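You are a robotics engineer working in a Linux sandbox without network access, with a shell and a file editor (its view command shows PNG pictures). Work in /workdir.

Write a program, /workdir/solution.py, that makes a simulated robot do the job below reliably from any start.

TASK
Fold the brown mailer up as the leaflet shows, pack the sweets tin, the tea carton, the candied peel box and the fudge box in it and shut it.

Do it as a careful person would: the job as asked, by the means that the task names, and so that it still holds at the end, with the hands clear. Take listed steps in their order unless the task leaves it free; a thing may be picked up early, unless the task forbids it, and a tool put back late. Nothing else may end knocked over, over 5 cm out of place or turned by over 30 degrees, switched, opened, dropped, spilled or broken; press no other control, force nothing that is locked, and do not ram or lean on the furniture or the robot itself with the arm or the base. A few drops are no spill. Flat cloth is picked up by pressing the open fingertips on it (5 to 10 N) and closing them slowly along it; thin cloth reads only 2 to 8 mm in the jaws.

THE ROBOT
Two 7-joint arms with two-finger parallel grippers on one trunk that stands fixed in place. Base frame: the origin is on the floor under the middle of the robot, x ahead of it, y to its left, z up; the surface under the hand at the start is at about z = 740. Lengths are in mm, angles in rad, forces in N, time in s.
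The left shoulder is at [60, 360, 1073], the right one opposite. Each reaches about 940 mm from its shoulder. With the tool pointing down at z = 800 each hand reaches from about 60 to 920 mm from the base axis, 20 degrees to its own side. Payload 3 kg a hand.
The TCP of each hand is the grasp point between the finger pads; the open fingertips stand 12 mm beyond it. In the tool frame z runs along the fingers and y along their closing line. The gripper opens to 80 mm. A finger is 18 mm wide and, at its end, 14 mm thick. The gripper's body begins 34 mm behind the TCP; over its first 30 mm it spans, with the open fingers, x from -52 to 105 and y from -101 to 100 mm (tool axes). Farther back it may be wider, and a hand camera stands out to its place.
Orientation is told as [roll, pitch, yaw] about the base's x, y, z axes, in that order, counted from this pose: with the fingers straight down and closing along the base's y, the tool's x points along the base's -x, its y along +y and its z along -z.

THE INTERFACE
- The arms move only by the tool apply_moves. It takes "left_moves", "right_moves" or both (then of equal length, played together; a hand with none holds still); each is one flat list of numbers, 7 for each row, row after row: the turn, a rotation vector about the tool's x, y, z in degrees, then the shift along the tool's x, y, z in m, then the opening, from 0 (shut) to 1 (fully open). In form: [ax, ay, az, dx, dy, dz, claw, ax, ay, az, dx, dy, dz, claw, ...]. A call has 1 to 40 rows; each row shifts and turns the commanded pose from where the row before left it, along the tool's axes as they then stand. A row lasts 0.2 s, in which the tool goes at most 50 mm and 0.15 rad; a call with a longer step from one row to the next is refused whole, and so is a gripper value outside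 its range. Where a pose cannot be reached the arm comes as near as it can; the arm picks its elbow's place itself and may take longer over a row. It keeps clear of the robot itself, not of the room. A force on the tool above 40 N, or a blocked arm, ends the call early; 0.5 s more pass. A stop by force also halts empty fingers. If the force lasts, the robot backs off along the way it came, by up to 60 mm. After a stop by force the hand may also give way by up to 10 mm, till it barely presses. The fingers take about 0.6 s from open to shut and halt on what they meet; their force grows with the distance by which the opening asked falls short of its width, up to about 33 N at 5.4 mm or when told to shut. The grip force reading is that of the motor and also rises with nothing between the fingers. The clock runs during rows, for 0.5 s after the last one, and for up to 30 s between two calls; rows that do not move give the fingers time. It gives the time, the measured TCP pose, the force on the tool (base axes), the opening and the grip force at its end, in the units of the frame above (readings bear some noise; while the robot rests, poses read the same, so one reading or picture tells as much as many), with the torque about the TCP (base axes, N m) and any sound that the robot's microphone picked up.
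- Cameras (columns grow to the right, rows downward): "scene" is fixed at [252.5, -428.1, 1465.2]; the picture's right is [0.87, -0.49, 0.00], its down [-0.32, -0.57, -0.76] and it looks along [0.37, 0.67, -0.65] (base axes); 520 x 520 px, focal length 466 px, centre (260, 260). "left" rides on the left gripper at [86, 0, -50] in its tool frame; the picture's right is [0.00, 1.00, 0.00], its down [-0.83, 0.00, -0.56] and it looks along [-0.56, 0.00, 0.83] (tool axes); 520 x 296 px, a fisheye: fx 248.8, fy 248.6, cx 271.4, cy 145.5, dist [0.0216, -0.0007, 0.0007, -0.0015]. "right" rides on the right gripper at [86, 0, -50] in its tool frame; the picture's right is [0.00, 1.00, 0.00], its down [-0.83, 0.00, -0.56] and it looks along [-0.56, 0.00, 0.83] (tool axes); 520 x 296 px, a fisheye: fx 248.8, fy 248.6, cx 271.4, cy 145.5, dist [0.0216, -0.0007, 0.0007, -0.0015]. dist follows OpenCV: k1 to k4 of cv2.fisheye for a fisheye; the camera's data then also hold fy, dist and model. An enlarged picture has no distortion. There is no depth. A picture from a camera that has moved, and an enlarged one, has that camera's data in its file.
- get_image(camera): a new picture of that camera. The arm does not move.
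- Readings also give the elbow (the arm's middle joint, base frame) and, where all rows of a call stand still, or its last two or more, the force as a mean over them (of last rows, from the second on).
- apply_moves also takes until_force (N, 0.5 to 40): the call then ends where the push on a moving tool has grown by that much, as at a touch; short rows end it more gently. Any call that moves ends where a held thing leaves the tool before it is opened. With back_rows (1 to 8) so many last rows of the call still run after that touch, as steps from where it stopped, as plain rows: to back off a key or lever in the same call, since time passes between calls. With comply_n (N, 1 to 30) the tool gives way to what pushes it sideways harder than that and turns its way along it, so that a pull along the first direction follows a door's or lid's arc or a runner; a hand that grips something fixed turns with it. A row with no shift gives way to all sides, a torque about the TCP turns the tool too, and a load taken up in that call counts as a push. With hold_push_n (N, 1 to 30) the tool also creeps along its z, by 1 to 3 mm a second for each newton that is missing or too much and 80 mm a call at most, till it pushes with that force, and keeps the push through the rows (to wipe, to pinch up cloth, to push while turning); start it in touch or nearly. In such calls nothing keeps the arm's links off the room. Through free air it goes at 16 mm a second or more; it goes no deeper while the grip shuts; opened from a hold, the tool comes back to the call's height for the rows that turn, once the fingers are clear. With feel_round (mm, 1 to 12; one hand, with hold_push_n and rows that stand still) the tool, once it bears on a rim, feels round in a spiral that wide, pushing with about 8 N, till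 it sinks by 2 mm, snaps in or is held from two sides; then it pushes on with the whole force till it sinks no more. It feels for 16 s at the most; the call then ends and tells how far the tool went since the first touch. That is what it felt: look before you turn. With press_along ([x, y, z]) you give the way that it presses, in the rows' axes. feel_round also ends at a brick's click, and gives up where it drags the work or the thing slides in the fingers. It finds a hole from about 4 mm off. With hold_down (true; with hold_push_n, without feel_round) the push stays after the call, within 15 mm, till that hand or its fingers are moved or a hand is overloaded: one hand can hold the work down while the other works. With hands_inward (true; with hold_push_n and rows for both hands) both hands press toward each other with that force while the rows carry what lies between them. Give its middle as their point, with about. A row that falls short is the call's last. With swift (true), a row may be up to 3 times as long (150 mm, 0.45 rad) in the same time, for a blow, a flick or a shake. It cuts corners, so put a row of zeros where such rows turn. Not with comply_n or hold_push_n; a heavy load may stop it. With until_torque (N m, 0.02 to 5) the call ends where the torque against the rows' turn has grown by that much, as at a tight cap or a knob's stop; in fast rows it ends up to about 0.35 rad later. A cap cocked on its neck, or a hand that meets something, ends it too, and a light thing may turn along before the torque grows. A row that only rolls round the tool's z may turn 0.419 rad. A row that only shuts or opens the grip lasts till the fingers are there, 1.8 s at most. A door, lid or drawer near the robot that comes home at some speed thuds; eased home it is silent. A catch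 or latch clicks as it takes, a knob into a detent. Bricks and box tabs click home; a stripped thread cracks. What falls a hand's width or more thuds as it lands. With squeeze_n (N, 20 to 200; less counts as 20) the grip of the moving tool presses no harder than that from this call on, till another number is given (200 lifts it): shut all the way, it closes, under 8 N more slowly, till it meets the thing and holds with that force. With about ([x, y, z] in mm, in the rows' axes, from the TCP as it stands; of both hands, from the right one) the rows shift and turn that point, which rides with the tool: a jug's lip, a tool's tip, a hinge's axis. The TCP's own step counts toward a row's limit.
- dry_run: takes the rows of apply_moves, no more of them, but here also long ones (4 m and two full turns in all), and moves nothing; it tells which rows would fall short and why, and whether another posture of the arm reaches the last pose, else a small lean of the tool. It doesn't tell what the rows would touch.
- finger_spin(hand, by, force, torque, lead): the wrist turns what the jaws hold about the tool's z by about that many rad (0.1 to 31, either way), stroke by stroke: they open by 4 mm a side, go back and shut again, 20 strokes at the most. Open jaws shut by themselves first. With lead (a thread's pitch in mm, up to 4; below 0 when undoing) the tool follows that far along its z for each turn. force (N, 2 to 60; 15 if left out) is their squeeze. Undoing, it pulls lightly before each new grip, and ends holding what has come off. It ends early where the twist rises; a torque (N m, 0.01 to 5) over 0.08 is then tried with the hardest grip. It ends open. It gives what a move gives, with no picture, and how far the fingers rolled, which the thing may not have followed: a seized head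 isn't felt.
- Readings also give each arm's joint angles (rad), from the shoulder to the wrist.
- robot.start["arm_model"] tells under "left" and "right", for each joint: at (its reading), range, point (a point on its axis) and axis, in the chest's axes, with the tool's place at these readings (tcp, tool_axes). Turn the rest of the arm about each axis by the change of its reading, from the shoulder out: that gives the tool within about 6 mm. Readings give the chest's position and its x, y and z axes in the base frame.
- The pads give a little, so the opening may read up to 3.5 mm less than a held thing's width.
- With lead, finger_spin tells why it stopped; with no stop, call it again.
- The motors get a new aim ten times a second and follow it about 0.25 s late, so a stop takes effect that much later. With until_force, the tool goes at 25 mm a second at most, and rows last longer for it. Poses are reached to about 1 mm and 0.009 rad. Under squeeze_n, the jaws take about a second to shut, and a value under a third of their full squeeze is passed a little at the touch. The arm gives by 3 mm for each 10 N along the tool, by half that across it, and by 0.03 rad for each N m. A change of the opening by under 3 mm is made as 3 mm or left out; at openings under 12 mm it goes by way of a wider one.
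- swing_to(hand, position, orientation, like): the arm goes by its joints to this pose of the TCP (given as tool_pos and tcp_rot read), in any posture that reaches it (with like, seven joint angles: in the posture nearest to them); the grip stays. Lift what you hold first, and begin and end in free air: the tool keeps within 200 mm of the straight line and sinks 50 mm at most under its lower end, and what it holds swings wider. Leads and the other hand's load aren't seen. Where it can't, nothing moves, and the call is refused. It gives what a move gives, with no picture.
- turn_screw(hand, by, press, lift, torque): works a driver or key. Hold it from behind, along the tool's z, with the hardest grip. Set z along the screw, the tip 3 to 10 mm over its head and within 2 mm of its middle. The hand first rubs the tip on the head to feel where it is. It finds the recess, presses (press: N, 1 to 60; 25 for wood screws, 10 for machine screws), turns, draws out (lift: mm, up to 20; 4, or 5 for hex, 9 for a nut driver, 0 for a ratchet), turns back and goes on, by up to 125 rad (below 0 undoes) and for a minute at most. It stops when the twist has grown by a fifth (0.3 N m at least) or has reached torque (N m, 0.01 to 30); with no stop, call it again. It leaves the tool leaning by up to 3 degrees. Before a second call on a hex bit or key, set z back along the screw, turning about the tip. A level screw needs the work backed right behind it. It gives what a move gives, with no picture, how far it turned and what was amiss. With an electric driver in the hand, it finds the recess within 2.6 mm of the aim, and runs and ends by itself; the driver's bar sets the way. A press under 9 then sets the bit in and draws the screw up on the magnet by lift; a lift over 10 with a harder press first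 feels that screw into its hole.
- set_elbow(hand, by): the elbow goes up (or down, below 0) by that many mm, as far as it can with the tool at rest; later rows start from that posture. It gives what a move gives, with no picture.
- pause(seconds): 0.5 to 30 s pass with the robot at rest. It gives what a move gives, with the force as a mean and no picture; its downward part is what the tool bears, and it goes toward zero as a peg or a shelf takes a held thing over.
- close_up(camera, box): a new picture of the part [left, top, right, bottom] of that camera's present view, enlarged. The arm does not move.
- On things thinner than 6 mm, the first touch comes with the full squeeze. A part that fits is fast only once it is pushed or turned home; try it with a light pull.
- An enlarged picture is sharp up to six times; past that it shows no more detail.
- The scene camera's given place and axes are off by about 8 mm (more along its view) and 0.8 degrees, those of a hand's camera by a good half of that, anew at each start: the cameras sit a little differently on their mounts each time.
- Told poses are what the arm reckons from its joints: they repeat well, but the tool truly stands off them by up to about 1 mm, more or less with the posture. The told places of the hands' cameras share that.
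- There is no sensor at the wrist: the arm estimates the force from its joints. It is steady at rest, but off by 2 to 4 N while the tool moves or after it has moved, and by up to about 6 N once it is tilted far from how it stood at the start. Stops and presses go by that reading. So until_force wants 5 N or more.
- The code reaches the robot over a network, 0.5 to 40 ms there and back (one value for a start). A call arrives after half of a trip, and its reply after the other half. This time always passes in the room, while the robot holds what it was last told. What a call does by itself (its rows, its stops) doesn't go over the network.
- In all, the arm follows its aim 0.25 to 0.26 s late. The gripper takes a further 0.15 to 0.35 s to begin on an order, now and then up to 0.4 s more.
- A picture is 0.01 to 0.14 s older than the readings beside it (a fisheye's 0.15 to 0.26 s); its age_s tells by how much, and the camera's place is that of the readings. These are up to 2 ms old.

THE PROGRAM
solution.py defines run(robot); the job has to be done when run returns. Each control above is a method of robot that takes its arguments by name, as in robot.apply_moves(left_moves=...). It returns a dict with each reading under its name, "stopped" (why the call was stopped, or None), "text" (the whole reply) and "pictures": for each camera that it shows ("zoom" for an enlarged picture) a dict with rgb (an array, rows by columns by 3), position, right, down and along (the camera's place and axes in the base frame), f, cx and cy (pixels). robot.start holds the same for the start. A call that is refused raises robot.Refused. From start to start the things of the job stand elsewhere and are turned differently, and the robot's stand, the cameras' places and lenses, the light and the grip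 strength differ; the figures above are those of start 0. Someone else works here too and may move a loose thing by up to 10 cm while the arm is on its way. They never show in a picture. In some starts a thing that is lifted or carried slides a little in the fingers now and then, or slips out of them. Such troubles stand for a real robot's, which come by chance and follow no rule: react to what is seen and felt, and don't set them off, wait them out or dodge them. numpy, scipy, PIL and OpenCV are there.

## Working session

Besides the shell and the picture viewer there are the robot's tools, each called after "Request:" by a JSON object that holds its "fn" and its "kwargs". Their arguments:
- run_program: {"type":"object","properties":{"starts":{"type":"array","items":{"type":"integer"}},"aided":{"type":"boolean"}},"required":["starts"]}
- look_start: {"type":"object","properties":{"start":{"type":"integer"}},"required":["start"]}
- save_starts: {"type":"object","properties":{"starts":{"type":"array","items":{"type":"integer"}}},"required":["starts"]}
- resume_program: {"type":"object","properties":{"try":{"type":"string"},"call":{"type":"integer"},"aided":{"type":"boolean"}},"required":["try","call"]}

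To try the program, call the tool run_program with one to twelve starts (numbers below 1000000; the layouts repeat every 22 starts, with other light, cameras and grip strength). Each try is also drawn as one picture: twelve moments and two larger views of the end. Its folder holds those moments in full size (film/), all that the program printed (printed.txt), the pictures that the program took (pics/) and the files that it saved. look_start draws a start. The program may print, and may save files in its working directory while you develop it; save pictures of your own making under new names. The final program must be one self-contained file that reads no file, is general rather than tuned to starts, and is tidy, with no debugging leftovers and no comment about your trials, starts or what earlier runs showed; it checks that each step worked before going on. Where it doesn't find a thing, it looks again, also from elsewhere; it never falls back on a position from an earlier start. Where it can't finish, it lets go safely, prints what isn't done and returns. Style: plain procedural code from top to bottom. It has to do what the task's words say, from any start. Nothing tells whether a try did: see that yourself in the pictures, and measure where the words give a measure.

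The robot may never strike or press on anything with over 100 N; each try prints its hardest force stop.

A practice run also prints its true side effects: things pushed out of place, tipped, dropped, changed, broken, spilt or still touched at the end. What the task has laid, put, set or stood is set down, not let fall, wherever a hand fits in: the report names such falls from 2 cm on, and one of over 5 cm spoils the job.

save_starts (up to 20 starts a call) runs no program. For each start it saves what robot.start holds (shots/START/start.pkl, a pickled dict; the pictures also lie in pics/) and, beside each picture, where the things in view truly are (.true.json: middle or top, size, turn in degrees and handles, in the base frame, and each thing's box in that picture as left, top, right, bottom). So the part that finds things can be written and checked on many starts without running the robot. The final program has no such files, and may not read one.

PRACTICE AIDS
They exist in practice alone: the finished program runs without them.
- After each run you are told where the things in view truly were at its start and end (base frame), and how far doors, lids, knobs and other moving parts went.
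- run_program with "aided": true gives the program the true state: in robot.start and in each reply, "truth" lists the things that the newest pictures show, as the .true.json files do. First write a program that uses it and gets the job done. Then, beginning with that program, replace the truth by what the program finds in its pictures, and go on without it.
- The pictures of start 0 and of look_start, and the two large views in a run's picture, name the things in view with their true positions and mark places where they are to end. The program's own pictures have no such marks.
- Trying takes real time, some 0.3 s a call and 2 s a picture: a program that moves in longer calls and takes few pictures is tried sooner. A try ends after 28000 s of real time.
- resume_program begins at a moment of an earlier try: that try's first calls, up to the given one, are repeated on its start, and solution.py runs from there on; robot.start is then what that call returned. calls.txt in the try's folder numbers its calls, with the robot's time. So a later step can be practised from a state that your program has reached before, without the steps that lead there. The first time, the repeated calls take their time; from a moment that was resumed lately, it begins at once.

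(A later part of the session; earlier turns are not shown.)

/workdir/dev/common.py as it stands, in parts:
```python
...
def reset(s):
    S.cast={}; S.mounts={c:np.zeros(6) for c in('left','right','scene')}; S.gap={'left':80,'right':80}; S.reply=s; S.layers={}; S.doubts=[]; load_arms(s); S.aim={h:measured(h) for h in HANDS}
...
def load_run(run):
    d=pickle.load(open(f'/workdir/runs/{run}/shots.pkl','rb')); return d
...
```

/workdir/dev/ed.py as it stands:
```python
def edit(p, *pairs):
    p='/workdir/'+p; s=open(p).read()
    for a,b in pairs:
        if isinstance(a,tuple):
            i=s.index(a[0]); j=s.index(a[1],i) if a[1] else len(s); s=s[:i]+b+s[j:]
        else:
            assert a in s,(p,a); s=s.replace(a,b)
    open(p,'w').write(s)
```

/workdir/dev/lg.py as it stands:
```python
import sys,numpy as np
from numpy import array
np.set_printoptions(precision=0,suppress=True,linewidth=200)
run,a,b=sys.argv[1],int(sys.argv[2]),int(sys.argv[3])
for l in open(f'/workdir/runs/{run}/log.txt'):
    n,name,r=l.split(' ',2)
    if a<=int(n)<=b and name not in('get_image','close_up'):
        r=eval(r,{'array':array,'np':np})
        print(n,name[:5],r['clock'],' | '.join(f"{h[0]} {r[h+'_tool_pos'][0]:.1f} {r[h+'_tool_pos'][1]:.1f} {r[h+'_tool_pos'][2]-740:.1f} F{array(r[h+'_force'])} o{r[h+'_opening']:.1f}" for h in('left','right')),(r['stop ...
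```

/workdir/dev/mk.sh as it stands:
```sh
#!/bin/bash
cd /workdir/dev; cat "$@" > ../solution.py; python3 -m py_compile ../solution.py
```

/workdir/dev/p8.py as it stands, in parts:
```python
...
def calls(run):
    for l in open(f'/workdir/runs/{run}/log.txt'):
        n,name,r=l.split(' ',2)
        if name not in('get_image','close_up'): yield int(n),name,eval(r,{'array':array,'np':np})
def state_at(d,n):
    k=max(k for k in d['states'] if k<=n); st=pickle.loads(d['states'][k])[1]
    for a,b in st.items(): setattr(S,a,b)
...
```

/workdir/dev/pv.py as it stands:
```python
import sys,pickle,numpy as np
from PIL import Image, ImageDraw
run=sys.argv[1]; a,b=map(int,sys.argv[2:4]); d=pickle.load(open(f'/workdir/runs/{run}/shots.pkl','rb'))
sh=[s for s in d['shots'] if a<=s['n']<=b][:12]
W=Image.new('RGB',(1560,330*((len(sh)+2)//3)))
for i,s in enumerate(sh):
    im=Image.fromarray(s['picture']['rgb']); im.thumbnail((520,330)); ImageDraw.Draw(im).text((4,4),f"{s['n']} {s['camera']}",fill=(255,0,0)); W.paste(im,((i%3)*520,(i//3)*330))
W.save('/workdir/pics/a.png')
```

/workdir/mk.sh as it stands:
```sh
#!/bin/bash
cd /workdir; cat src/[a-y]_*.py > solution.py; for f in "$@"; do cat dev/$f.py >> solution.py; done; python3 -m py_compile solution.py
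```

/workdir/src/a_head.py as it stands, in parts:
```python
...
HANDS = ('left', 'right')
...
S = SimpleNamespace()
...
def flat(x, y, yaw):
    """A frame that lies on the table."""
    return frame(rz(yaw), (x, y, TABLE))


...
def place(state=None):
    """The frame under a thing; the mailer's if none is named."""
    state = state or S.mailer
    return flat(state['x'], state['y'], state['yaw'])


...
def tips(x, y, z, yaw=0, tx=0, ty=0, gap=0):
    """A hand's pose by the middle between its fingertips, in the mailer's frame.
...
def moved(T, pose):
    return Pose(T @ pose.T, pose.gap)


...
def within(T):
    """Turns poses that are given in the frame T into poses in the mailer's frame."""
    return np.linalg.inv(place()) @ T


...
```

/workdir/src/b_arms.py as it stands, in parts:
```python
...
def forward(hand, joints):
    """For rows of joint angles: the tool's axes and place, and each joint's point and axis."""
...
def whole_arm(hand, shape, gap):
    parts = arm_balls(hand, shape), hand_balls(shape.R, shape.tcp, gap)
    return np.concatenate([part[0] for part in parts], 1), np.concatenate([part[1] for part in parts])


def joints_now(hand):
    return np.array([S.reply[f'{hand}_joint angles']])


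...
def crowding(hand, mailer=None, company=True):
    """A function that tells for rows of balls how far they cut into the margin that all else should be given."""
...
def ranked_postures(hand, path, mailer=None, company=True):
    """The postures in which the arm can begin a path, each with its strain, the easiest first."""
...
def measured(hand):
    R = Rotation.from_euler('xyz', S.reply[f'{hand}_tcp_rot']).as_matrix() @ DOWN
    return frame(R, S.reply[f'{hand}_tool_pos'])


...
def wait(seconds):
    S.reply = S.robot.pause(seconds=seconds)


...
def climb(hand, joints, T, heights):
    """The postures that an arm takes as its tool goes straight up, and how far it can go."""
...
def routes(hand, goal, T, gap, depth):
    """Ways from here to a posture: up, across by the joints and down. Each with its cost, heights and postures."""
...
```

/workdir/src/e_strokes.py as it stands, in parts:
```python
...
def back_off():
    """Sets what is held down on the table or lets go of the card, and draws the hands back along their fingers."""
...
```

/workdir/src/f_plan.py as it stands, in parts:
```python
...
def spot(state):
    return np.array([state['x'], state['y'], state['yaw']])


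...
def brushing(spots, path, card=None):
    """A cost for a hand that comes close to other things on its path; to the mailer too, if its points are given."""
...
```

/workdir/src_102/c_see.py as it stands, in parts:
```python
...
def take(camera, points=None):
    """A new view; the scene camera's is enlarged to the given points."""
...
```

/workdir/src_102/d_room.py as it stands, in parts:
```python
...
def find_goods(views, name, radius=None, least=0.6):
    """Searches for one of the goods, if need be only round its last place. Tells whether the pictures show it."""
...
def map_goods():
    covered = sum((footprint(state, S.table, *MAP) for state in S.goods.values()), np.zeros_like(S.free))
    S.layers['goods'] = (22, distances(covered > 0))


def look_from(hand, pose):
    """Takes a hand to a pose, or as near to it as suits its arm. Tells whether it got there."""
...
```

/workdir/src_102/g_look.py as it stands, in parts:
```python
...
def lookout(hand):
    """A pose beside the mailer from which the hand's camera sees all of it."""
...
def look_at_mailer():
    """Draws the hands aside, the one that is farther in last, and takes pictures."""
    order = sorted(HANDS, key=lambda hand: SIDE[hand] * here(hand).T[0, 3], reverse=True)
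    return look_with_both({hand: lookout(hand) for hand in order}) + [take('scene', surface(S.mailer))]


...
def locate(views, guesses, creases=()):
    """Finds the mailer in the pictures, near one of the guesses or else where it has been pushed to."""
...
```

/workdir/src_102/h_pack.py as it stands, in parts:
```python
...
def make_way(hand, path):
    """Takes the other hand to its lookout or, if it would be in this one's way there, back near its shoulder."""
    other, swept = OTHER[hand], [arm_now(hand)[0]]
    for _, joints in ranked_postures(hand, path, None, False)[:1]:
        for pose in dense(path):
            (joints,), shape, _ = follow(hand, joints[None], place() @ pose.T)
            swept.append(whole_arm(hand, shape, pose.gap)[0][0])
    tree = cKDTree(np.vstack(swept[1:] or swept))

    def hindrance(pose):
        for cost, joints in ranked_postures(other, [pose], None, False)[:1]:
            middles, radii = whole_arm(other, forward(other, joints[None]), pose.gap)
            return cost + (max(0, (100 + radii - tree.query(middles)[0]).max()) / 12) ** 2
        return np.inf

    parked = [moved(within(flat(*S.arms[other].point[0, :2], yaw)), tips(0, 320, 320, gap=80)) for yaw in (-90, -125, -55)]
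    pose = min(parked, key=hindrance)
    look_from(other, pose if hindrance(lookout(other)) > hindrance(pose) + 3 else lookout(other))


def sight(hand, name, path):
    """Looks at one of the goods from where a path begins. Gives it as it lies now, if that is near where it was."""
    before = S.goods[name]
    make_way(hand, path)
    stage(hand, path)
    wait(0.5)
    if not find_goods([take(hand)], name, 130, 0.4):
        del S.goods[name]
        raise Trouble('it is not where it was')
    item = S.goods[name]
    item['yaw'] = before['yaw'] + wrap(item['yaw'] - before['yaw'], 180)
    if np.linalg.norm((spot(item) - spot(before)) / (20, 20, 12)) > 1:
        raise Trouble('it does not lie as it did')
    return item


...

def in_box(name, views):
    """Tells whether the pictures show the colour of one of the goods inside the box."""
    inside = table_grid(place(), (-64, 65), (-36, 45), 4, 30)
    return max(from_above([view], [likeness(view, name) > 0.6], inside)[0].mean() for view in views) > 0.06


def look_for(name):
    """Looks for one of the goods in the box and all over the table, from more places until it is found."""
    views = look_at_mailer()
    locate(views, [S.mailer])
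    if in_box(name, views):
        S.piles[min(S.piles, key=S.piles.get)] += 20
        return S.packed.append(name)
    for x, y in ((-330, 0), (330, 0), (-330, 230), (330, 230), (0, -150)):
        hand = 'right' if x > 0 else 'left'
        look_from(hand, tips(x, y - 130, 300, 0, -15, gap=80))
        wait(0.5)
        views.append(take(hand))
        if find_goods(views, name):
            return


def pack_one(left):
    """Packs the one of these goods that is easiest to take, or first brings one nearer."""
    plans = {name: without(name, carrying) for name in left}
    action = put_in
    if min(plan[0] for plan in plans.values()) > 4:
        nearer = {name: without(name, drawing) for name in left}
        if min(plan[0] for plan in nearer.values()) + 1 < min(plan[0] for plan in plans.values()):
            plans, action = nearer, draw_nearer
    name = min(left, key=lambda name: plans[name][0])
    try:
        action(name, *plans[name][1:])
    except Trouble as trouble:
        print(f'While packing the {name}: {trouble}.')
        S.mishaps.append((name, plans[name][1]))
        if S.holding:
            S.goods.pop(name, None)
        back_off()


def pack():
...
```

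View /workdir/pics/a.png

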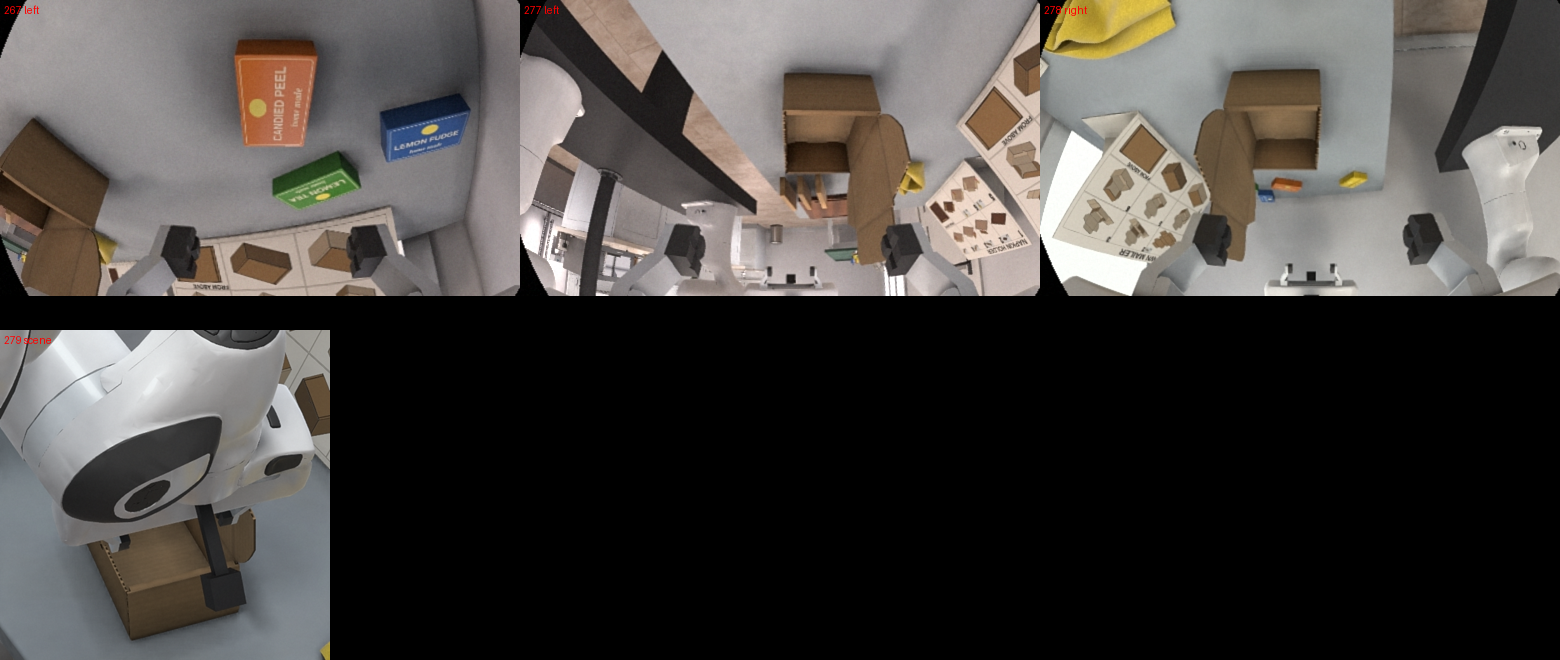

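```bash
cd /workdir; cat > dev/r1.py <<'E'
import sys; a=sys.argv[1:]; sys.argv=sys.argv[:1]
exec(open('/workdir/dev/p8.py').read().split('if args:')[0])
run,n,hand=a[0],int(a[1]),a[2]
d=load_run(run); reset(d['start']); state_at(d,n)
sh=[s for s in d['shots'] if s['n']<=n][-1]; S.mailer=sh['mailer']; S.goods=sh['goods']; map_goods()
for k,name,r in calls(run):
    if k==n: S.reply=r
S.gap={h:round(S.reply[h+'_opening']) for h in HANDS}; S.aim={h:measured(h) for h in HANDS}
print(spot(S.mailer),{k:spot(v) for k,v in S.goods.items()}); print(joints_now('left').round(2).tolist(),joints_now('right').round(2).tolist())
print(S.arms[hand].range.round(2).tolist())
depth=crowding(hand)
parked = [moved(within(flat(*S.arms[hand].point[0, :2], yaw)), tips(0, 320, 320, gap=80)) for yaw in (-90, -125, -55)]
for pose in [lookout(hand)]+parked:
    T=place()@pose.T; goals=ranked_postures(hand,[pose])[:6]
    print('goal',T[:3,3],[round(g[0],1) for g in goals], brushing(spot(S.mailer),[pose]))
    for c,j in goals[:3]:
        rs=sorted(routes(hand,j,T,80,depth),key=lambda r:r[0])[:2]
        print('   ',j.round(2).tolist(),[(round(r[0],1),int(r[1]),int(r[2]),len(r[3])) for r in rs])
print('now depth',depth(*whole_arm(hand,forward(hand,joints_now(hand)),S.gap[hand])), len(climb(hand,joints_now(hand),S.aim[hand],np.arange(0,281,40))))
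E
python3 dev/r1.py 109_start37 344 left; python3 dev/r1.py 109_start32 391 left
```

```text
[476.11 125.52 -97.22] {'tea carton': array([393.31, 480.46, 130.91])}
[[1.91, 0.51, -1.54, 2.73, 0.35, 0.89, -0.82]] [[0.55, -0.3, 0.09, 2.73, 0.77, 0.51, -1.45]]
[[-2.86, 2.86], [-1.73, 1.73], [-2.86, 2.86], [0.1, 3.04], [-2.86, 2.86], [-0.58, 3.12], [-3.65, 2.08]]
goal [454.82 355.28 980.79] [np.float64(0.0), np.float64(0.0), np.float64(0.0), np.float64(0.0), np.float64(0.0), np.float64(0.0)] 0.0
    [-0.21, -0.25, 0.06, 2.6, 0.54, 1.0, -2.19] [(np.float64(0.3), 0, 0, 1), (np.float64(0.3), 0, 80, 1)]
    [-0.21, -0.25, 0.06, 2.6, 0.54, 1.0, -2.19] [(np.float64(0.3), 0, 0, 1), (np.float64(0.3), 0, 80, 1)]
    [-0.03, -0.25, -0.11, 2.6, 0.5, 0.98, -2.16] [(np.float64(0.2), 0, 0, 1), (np.float64(0.3), 0, 80, 1)]
goal [ 380.2  359.9 1072. ] [np.float64(0.0), np.float64(0.0), np.float64(0.0), np.float64(0.0), np.float64(0.0), np.float64(0.0)] 0.0
    [0.0, -0.74, -0.0, 2.74, -0.0, 1.15, 0.0] [(np.float64(6.4), 0, 240, 1), (np.float64(9.1), 160, 240, 1)]
    [0.0, -0.74, -0.0, 2.74, -0.0, 1.15, 0.0] [(np.float64(6.4), 0, 240, 1), (np.float64(9.1), 160, 240, 1)]
    [-0.15, -0.75, 0.14, 2.73, 0.1, 1.15, -0.09] [(np.float64(2.4), 0, 240, 1), (np.float64(4.0), 0, 0, 1)]
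goal [ 322.33  176.36 1072.  ] [np.float64(0.0), np.float64(0.0), np.float64(0.0), np.float64(0.0), np.float64(0.0), np.float64(0.0)] 0.0
    [0.31, -0.77, 0.28, 2.73, 0.21, 1.17, -0.18] [(np.float64(4.1), 0, 240, 1), (np.float64(6.2), 0, 0, 1)]
    [0.16, -0.8, 0.41, 2.72, 0.31, 1.19, -0.28] [(np.float64(1.3), 0, 240, 1), (np.float64(2.2), 0, 0, 1)]
    [0.01, -0.86, 0.53, 2.72, 0.42, 1.24, -0.38] [(np.float64(0.7), 0, 240, 1), (np.float64(1.0), 0, 0, 1)]
goal [ 322.33  543.44 1072.  ] [np.float64(0.8), np.float64(0.8), np.float64(1.2), np.float64(1.3), np.float64(1.4), np.float64(1.4)] 52.5625
    [-1.49, -1.01, 0.74, 2.69, 0.63, 1.37, -0.57] [(np.float64(2.2), 0, 0, 2), (np.float64(2.3), 0, 0, 2)]
    [-1.35, -0.93, 0.65, 2.7, 0.53, 1.29, -0.47] [(np.float64(2.3), 0, 0, 2), (np.float64(2.3), 0, 0, 2)]
    [-1.62, -1.12, 0.82, 2.67, 0.73, 1.46, -0.67] [(np.float64(2.2), 0, 0, 2), (np.float64(2.3), 0, 0, 2)]
now depth [0.] 8
[479.93  70.72 -90.81] {'fudge box': array([750.32, 385.67, 163.29])}
[[1.83, 0.38, -1.31, 2.69, 2.54, 0.12, -1.91]] [[0.36, -0.3, 0.07, 2.7, 0.73, 0.68, -1.7]]
[[-2.86, 2.86], [-1.73, 1.73], [-2.86, 2.86], [0.1, 3.04], [-2.86, 2.86], [-0.58, 3.12], [-3.65, 2.08]]
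goal [433.12 296.66 980.79] [np.float64(0.0), np.float64(0.0), np.float64(0.0), np.float64(0.0), np.float64(0.0), np.float64(0.0)] 0.0
    [-0.04, -0.36, 0.05, 2.72, 0.63, 0.89, -2.01] [(np.float64(0.3), 0, 0, 1), (np.float64(0.3), 0, 80, 1)]
    [-0.04, -0.36, 0.05, 2.72, 0.63, 0.89, -2.01] [(np.float64(0.3), 0, 0, 1), (np.float64(0.3), 0, 80, 1)]
    [0.12, -0.37, -0.11, 2.73, 0.56, 0.86, -1.96] [(np.float64(0.3), 0, 0, 1), (np.float64(2.3), 0, 80, 1)]
goal [ 380.  360. 1072.] [np.float64(0.0), np.float64(0.0), np.float64(0.0), np.float64(0.0), np.float64(0.0), np.float64(0.0)] 0.0
    [0.0, -0.74, -0.0, 2.73, -0.0, 1.15, -0.0] [(np.float64(12.4), 0, 0, 1), (np.float64(12.5), 0, 160, 1)]
    [0.0, -0.74, -0.0, 2.73, -0.0, 1.15, -0.0] [(np.float64(12.4), 0, 0, 1), (np.float64(12.5), 0, 160, 1)]
    [-0.15, -0.75, 0.14, 2.73, 0.1, 1.15, -0.09] [(np.float64(4.1), 0, 0, 1), (np.float64(6.4), 0, 80, 1)]
goal [ 322.13  176.46 1072.  ] [np.float64(0.0), np.float64(0.0), np.float64(0.0), np.float64(0.0), np.float64(0.0), np.float64(0.0)] 0.0
    [0.31, -0.77, 0.28, 2.73, 0.21, 1.17, -0.18] [(np.float64(6.4), 0, 0, 1), (np.float64(9.3), 0, 160, 1)]
    [0.16, -0.8, 0.41, 2.72, 0.31, 1.19, -0.28] [(np.float64(2.4), 0, 0, 1), (np.float64(4.3), 0, 160, 1)]
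    [0.01, -0.86, 0.53, 2.71, 0.42, 1.24, -0.38] [(np.float64(1.2), 0, 0, 1), (np.float64(3.4), 0, 160, 1)]
goal [ 322.13  543.54 1072.  ] [np.float64(1.2), np.float64(1.2), np.float64(1.3), np.float64(1.5), np.float64(1.6), np.float64(1.6)] 60.0625
    [-1.49, -1.01, 0.74, 2.69, 0.63, 1.37, -0.57] [(np.float64(2.4), 0, 0, 2), (np.float64(2.5), 0, 0, 2)]
    [-1.62, -1.12, 0.82, 2.67, 0.73, 1.46, -0.67] [(np.float64(2.5), 0, 0, 2), (np.float64(2.5), 0, 0, 2)]
    [-1.35, -0.93, 0.65, 2.7, 0.53, 1.29, -0.47] [(np.float64(2.4), 0, 0, 2), (np.float64(2.5), 0, 0, 2)]
now depth [0.] 2
```

```bash
cd /workdir; python3 - <<'E'
import sys; sys.path.insert(0,'dev')
from ed import edit
s=open('src/h_pack.py').read()
a=s.index("    parked = [moved(within(flat(*S.arms[other]"); b=s.index("def sight(")
s=s[:a]+'''    parked = [moved(within(flat(*S.arms[other].point[0, :2], yaw)), tips(0, 320, 320, gap=80))
              for yaw in (-90, -125, -55)]
    poses = [lookout(other), *parked]
    costs = [hindrance(pose) + brushing(spot(S.mailer), [pose]) + 3 * (i > 0) for i, pose in enumerate(poses)]
    for i in np.argsort(costs):
        if look_from(other, poses[i]):
            return


'''+s[b:]
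a=s.index("def look_for("); b=s.index("def pack_one(")
s=s[:a]+'''def look_for(name):
    """Looks for one of the goods all over the table, from more places until it is found, and at last in the box."""
    views = look_at_mailer()
    locate(views, [S.mailer])
    for x, y in ((330, 0), (-330, 230), (330, 230), (-330, 0), (0, -150))[::1 if S.lost_at[0] > 0 else -1]:
        pass


'''+s[b:]
print(s[s.index('def in_box'):s.index('def pack_one')])
E
grep -n "source" src/*.py
```

```text
def in_box(name, views):
    """Tells whether the pictures show the colour of one of the goods inside the box."""
    inside = table_grid(place(), (-64, 65), (-36, 45), 4, 30)
    return max(from_above([view], [likeness(view, name) > 0.6], inside)[0].mean() for view in views) > 0.06


def look_for(name):
    """Looks for one of the goods all over the table, from more places until it is found, and at last in the box."""
    views = look_at_mailer()
    locate(views, [S.mailer])
    for x, y in ((330, 0), (-330, 230), (330, 230), (-330, 0), (0, -150))[::1 if S.lost_at[0] > 0 else -1]:
        pass



src/e_strokes.py:67:                            move({hand: [S.source]}, 25)
src/h_pack.py:127:    S.holding, S.source = hand, opened(shifted(down[1], z=36), 0)
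```

```bash
cd /workdir; python3 - <<'E'
s=open('src/h_pack.py').read()
a=s.index("    parked = [moved(within(flat(*S.arms[other]"); b=s.index("def sight(")
s=s[:a]+'''    parked = [moved(within(flat(*S.arms[other].point[0, :2], yaw)), tips(0, 320, 320, gap=80))
              for yaw in (-90, -125, -55)]
    poses = [lookout(other), *parked]
    costs = [hindrance(pose) + brushing(spot(S.mailer), [pose]) + 3 * (i > 0) for i, pose in enumerate(poses)]
    for i in np.argsort(costs):
        if look_from(other, poses[i]):
            return


'''+s[b:]
a=s.index("def look_for("); b=s.index("def pack_one(")
s=s[:a]+'''def look_for(name):
    """Looks for one of the goods on the table, from more places until it is found, and at last in the box."""
    views = look_at_mailer()
    locate(views, [S.mailer])
    for x, y in ((-330, 0), (330, 0), (-330, 230), (330, 230), (0, -150)):
        hand = 'right' if x > 0 else 'left'
        look_from(hand, tips(x, y - 130, 300, 0, -15, gap=80))
        wait(0.5)
        views.append(take(hand))
        if find_goods(views, name):
            return
    if in_box(name, views[:3]):
        S.piles[min(S.piles, key=S.piles.get)] += 20
        S.packed.append(name)


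'''+s[b:]
open('src/h_pack.py','w').write(s)
E
./mk.sh tail0; python3 dev/lg.py 109_start32 336 378; python3 dev/pv.py 109_start32 340 378
```

```text
336 swing 589.2 l 594.1 364.9 121.0 F[-0.  3. -1.] o0.0 | r 428.0 -154.5 240.9 F[-1. -0. -1.] o79.7  
337 swing 592.1 l 590.6 386.2 111.7 F[ 1. -1. -1.] o0.0 | r 428.0 -154.4 241.0 F[-1. -0. -1.] o79.7  
338 apply 593.7 l 590.6 386.1 111.8 F[ 2. -1. -1.] o68.5 | r 428.1 -154.5 240.9 F[-1. -1. -2.] o79.7  
339 pause 594.7 l 590.6 386.1 111.7 F[ 2. -1. -1.] o68.5 | r 428.1 -154.5 240.9 F[-1. -0. -2.] o79.7  
341 apply 598.2 l 585.6 386.0 46.0 F[1. 0. 1.] o68.5 | r 428.0 -154.6 241.0 F[-1. -0. -2.] o79.7  
342 apply 599.7 l 592.3 387.9 21.3 F[ 1. -1.  2.] o68.5 | r 428.0 -154.5 241.0 F[-1.  0. -2.] o79.7  
343 apply 601.5 l 592.2 387.9 21.2 F[ 1. -1.  1.] o44.0 | r 428.1 -154.5 240.9 F[-1.  0. -2.] o79.7  
344 apply 603.8 l 466.3 260.7 57.0 F[1. 0. 0.] o34.2 | r 427.9 -154.8 240.9 F[-1. -1. -1.] o79.7 stopped in row 8 (left hand):  
345 apply 606.8 l 466.2 260.7 29.7 F[2. 1. 0.] o0.0 | r 428.0 -154.3 241.0 F[-2. -0. -2.] o79.7 stopped in row 12 (left hand): 
346 apply 608.3 l 465.7 260.8 28.7 F[2. 0. 0.] o6.0 | r 428.1 -154.5 240.9 F[-2. -0. -2.] o79.7  
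347 apply 609.6 l 449.9 261.3 86.9 F[ 2.  0. -1.] o6.0 | r 428.2 -154.4 240.9 F[-1. -0. -1.] o79.7  
348 swing 610.5 l 449.8 261.2 86.7 F[ 1.  0. -1.] o6.0 | r 428.1 -154.5 240.9 F[-1. -0. -1.] o79.7  
349 swing 613.7 l 434.3 296.3 240.9 F[ 3.  0. -1.] o6.0 | r 428.2 -154.5 240.9 F[-2. -1. -2.] o79.7  
350 apply 615.7 l 434.3 296.3 240.9 F[ 3.  0. -0.] o79.9 | r 428.1 -154.5 240.9 F[-2. -0. -2.] o79.7  
351 pause 616.7 l 434.3 296.3 240.9 F[ 3.  0. -0.] o79.9 | r 428.1 -154.5 240.9 F[-2. -1. -2.] o79.7  
355 swing 620.4 l 360.4 400.0 311.5 F[ 0. -0. -1.] o79.9 | r 428.0 -154.5 240.9 F[-1. -0. -1.] o79.7  
356 pause 621.5 l 360.4 399.9 311.4 F[ 0. -0. -1.] o79.9 | r 428.1 -154.5 240.9 F[-1.  0. -1.] o79.7  
358 apply 624.2 l 359.2 400.3 551.4 F[ 1.  2. -1.] o79.9 | r 428.1 -154.5 241.0 F[-1.  0. -1.] o79.7  
359 swing 627.1 l 211.8 376.6 491.6 F[ 1.  1. -0.] o79.9 | r 428.0 -154.4 240.9 F[-1. -1. -2.] o79.7  
360 swing 628.7 l 175.2 440.4 391.7 F[-0. -0.  1.] o79.9 | r 428.1 -154.5 241.0 F[ 0.  0. -3.] o79.7  
361 apply 630.0 l 175.1 440.4 392.0 F[ 0. -0. -0.] o79.9 | r 427.7 -154.7 320.8 F[-0.  2. -1.] o79.7  
362 swing 634.5 l 174.8 440.4 392.0 F[1. 0. 0.] o79.9 | r 520.3 313.9 191.4 F[-1.  1. -0.] o79.7  
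363 apply 636.0 l 174.7 440.3 392.1 F[1. 0. 1.] o79.9 | r 520.8 313.8 111.9 F[-2. -1. -1.] o67.7  
364 pause 637.0 l 174.8 440.4 392.0 F[1. 0. 0.] o79.9 | r 520.3 313.6 111.4 F[-2. -0. -1.] o67.7  
366 apply 640.5 l 174.8 440.4 392.0 F[ 1. -0.  0.] o79.9 | r 511.6 315.6 44.9 F[-1. -0. -1.] o67.7  
367 apply 642.1 l 174.8 440.4 392.0 F[0. 0. 0.] o79.9 | r 519.1 316.3 22.0 F[-1. -0. -1.] o67.7  
368 apply 643.9 l 174.8 440.4 392.0 F[ 1. -0.  0.] o79.9 | r 518.8 316.3 21.6 F[-1. -1. -1.] o44.0  
369 apply 645.6 l 174.9 440.5 392.0 F[ 1. -0. -1.] o79.9 | r 466.4 258.5 57.8 F[-1. -2. -2.] o44.0  
370 pause 646.6 l 174.8 440.4 392.0 F[ 1. -0. -1.] o79.9 | r 466.5 258.8 57.7 F[-1. -2. -3.] o44.0  
373 apply 648.9 l 174.9 440.6 392.0 F[ 1. -0. -1.] o79.9 | r 477.4 38.9 105.9 F[-2. -1. -1.] o44.0  
374 apply 651.4 l 174.8 440.4 392.0 F[ 1.  0. -2.] o79.9 | r 478.8 39.2 57.3 F[-0.  1. -1.] o44.0  
375 apply 653.1 l 174.8 440.4 392.0 F[ 1.  0. -1.] o79.9 | r 478.5 39.0 45.5 F[-1.  0.  2.] o44.0  
376 apply 654.5 l 174.8 440.4 392.0 F[ 1.  0. -1.] o79.9 | r 478.5 39.0 45.5 F[-1.  1.  0.] o50.2  
377 apply 655.8 l 175.0 440.4 392.0 F[ 1. -0. -1.] o79.9 | r 455.5 48.5 125.8 F[-0. -0. -2.] o50.2  
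378 apply 657.5 l 174.8 440.3 392.1 F[ 0.  0. -0.] o79.9 | r 465.3 221.9 103.7 F[-1.  0. -1.] o50.2  
```

View /workdir/pics/a.png

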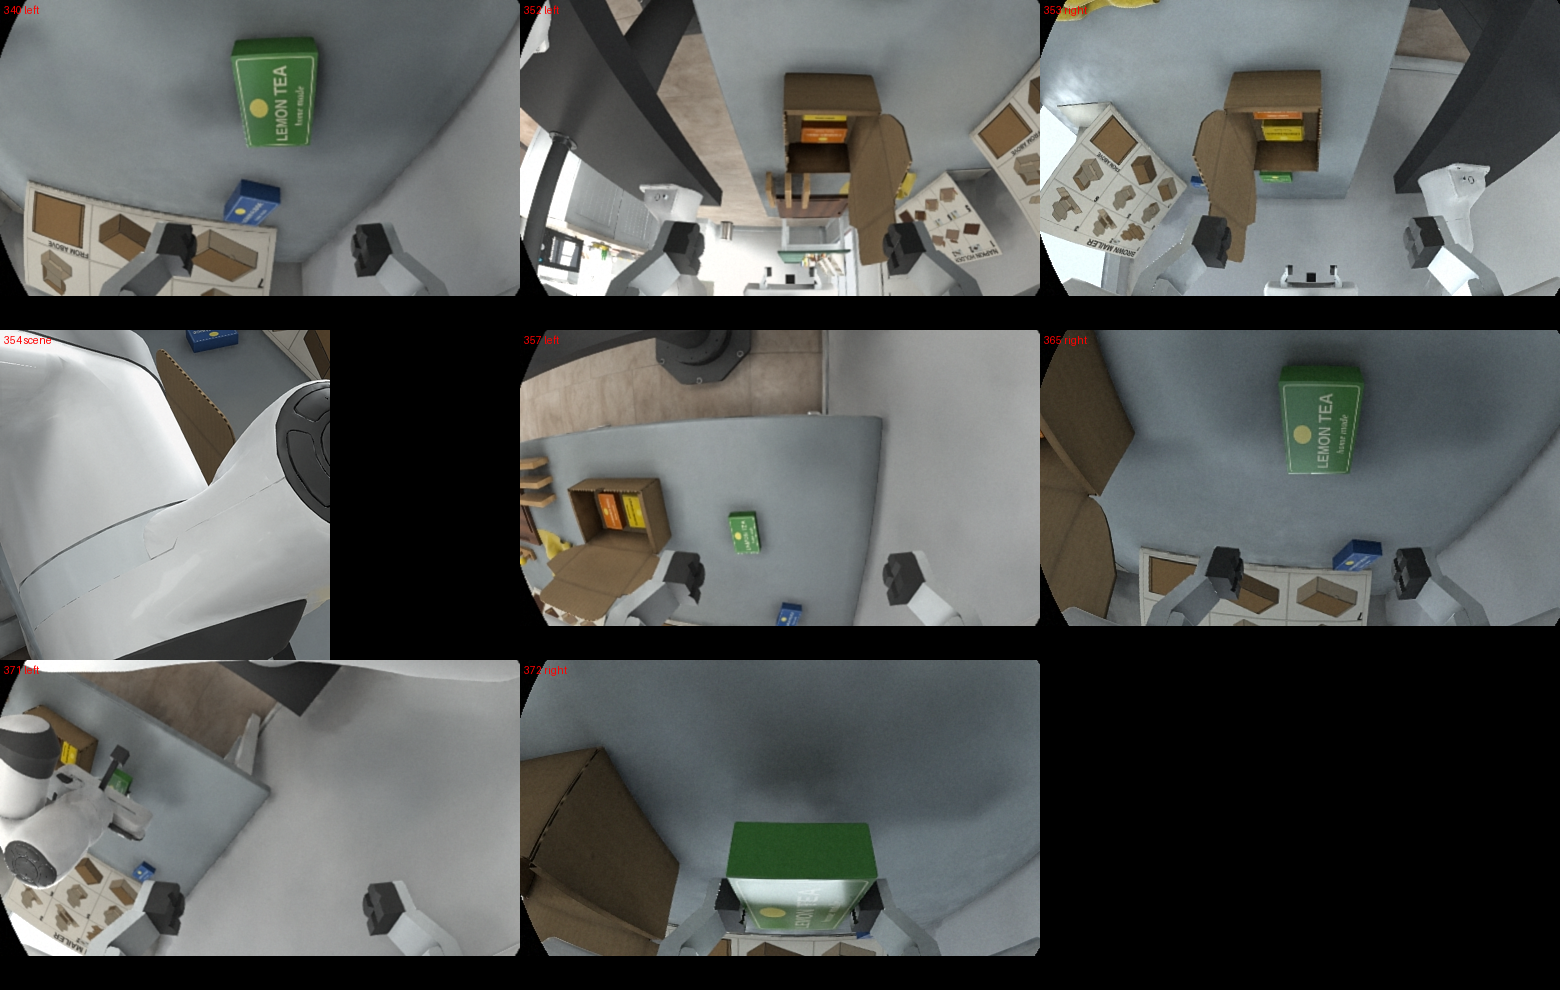

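```bash
cd /workdir; python3 - <<'E'
import sys; sys.path.insert(0,'dev')
from ed import edit
edit('src/h_pack.py',("""            S.goods.pop(name, None)
        back_off()""","""            S.goods.pop(name, None)
        if isinstance(trouble, Slip):
            S.holding = None
        back_off()"""))
E
./mk.sh tail0; rm -rf src_110; cp -r src src_110
```

```text
(no output)
```

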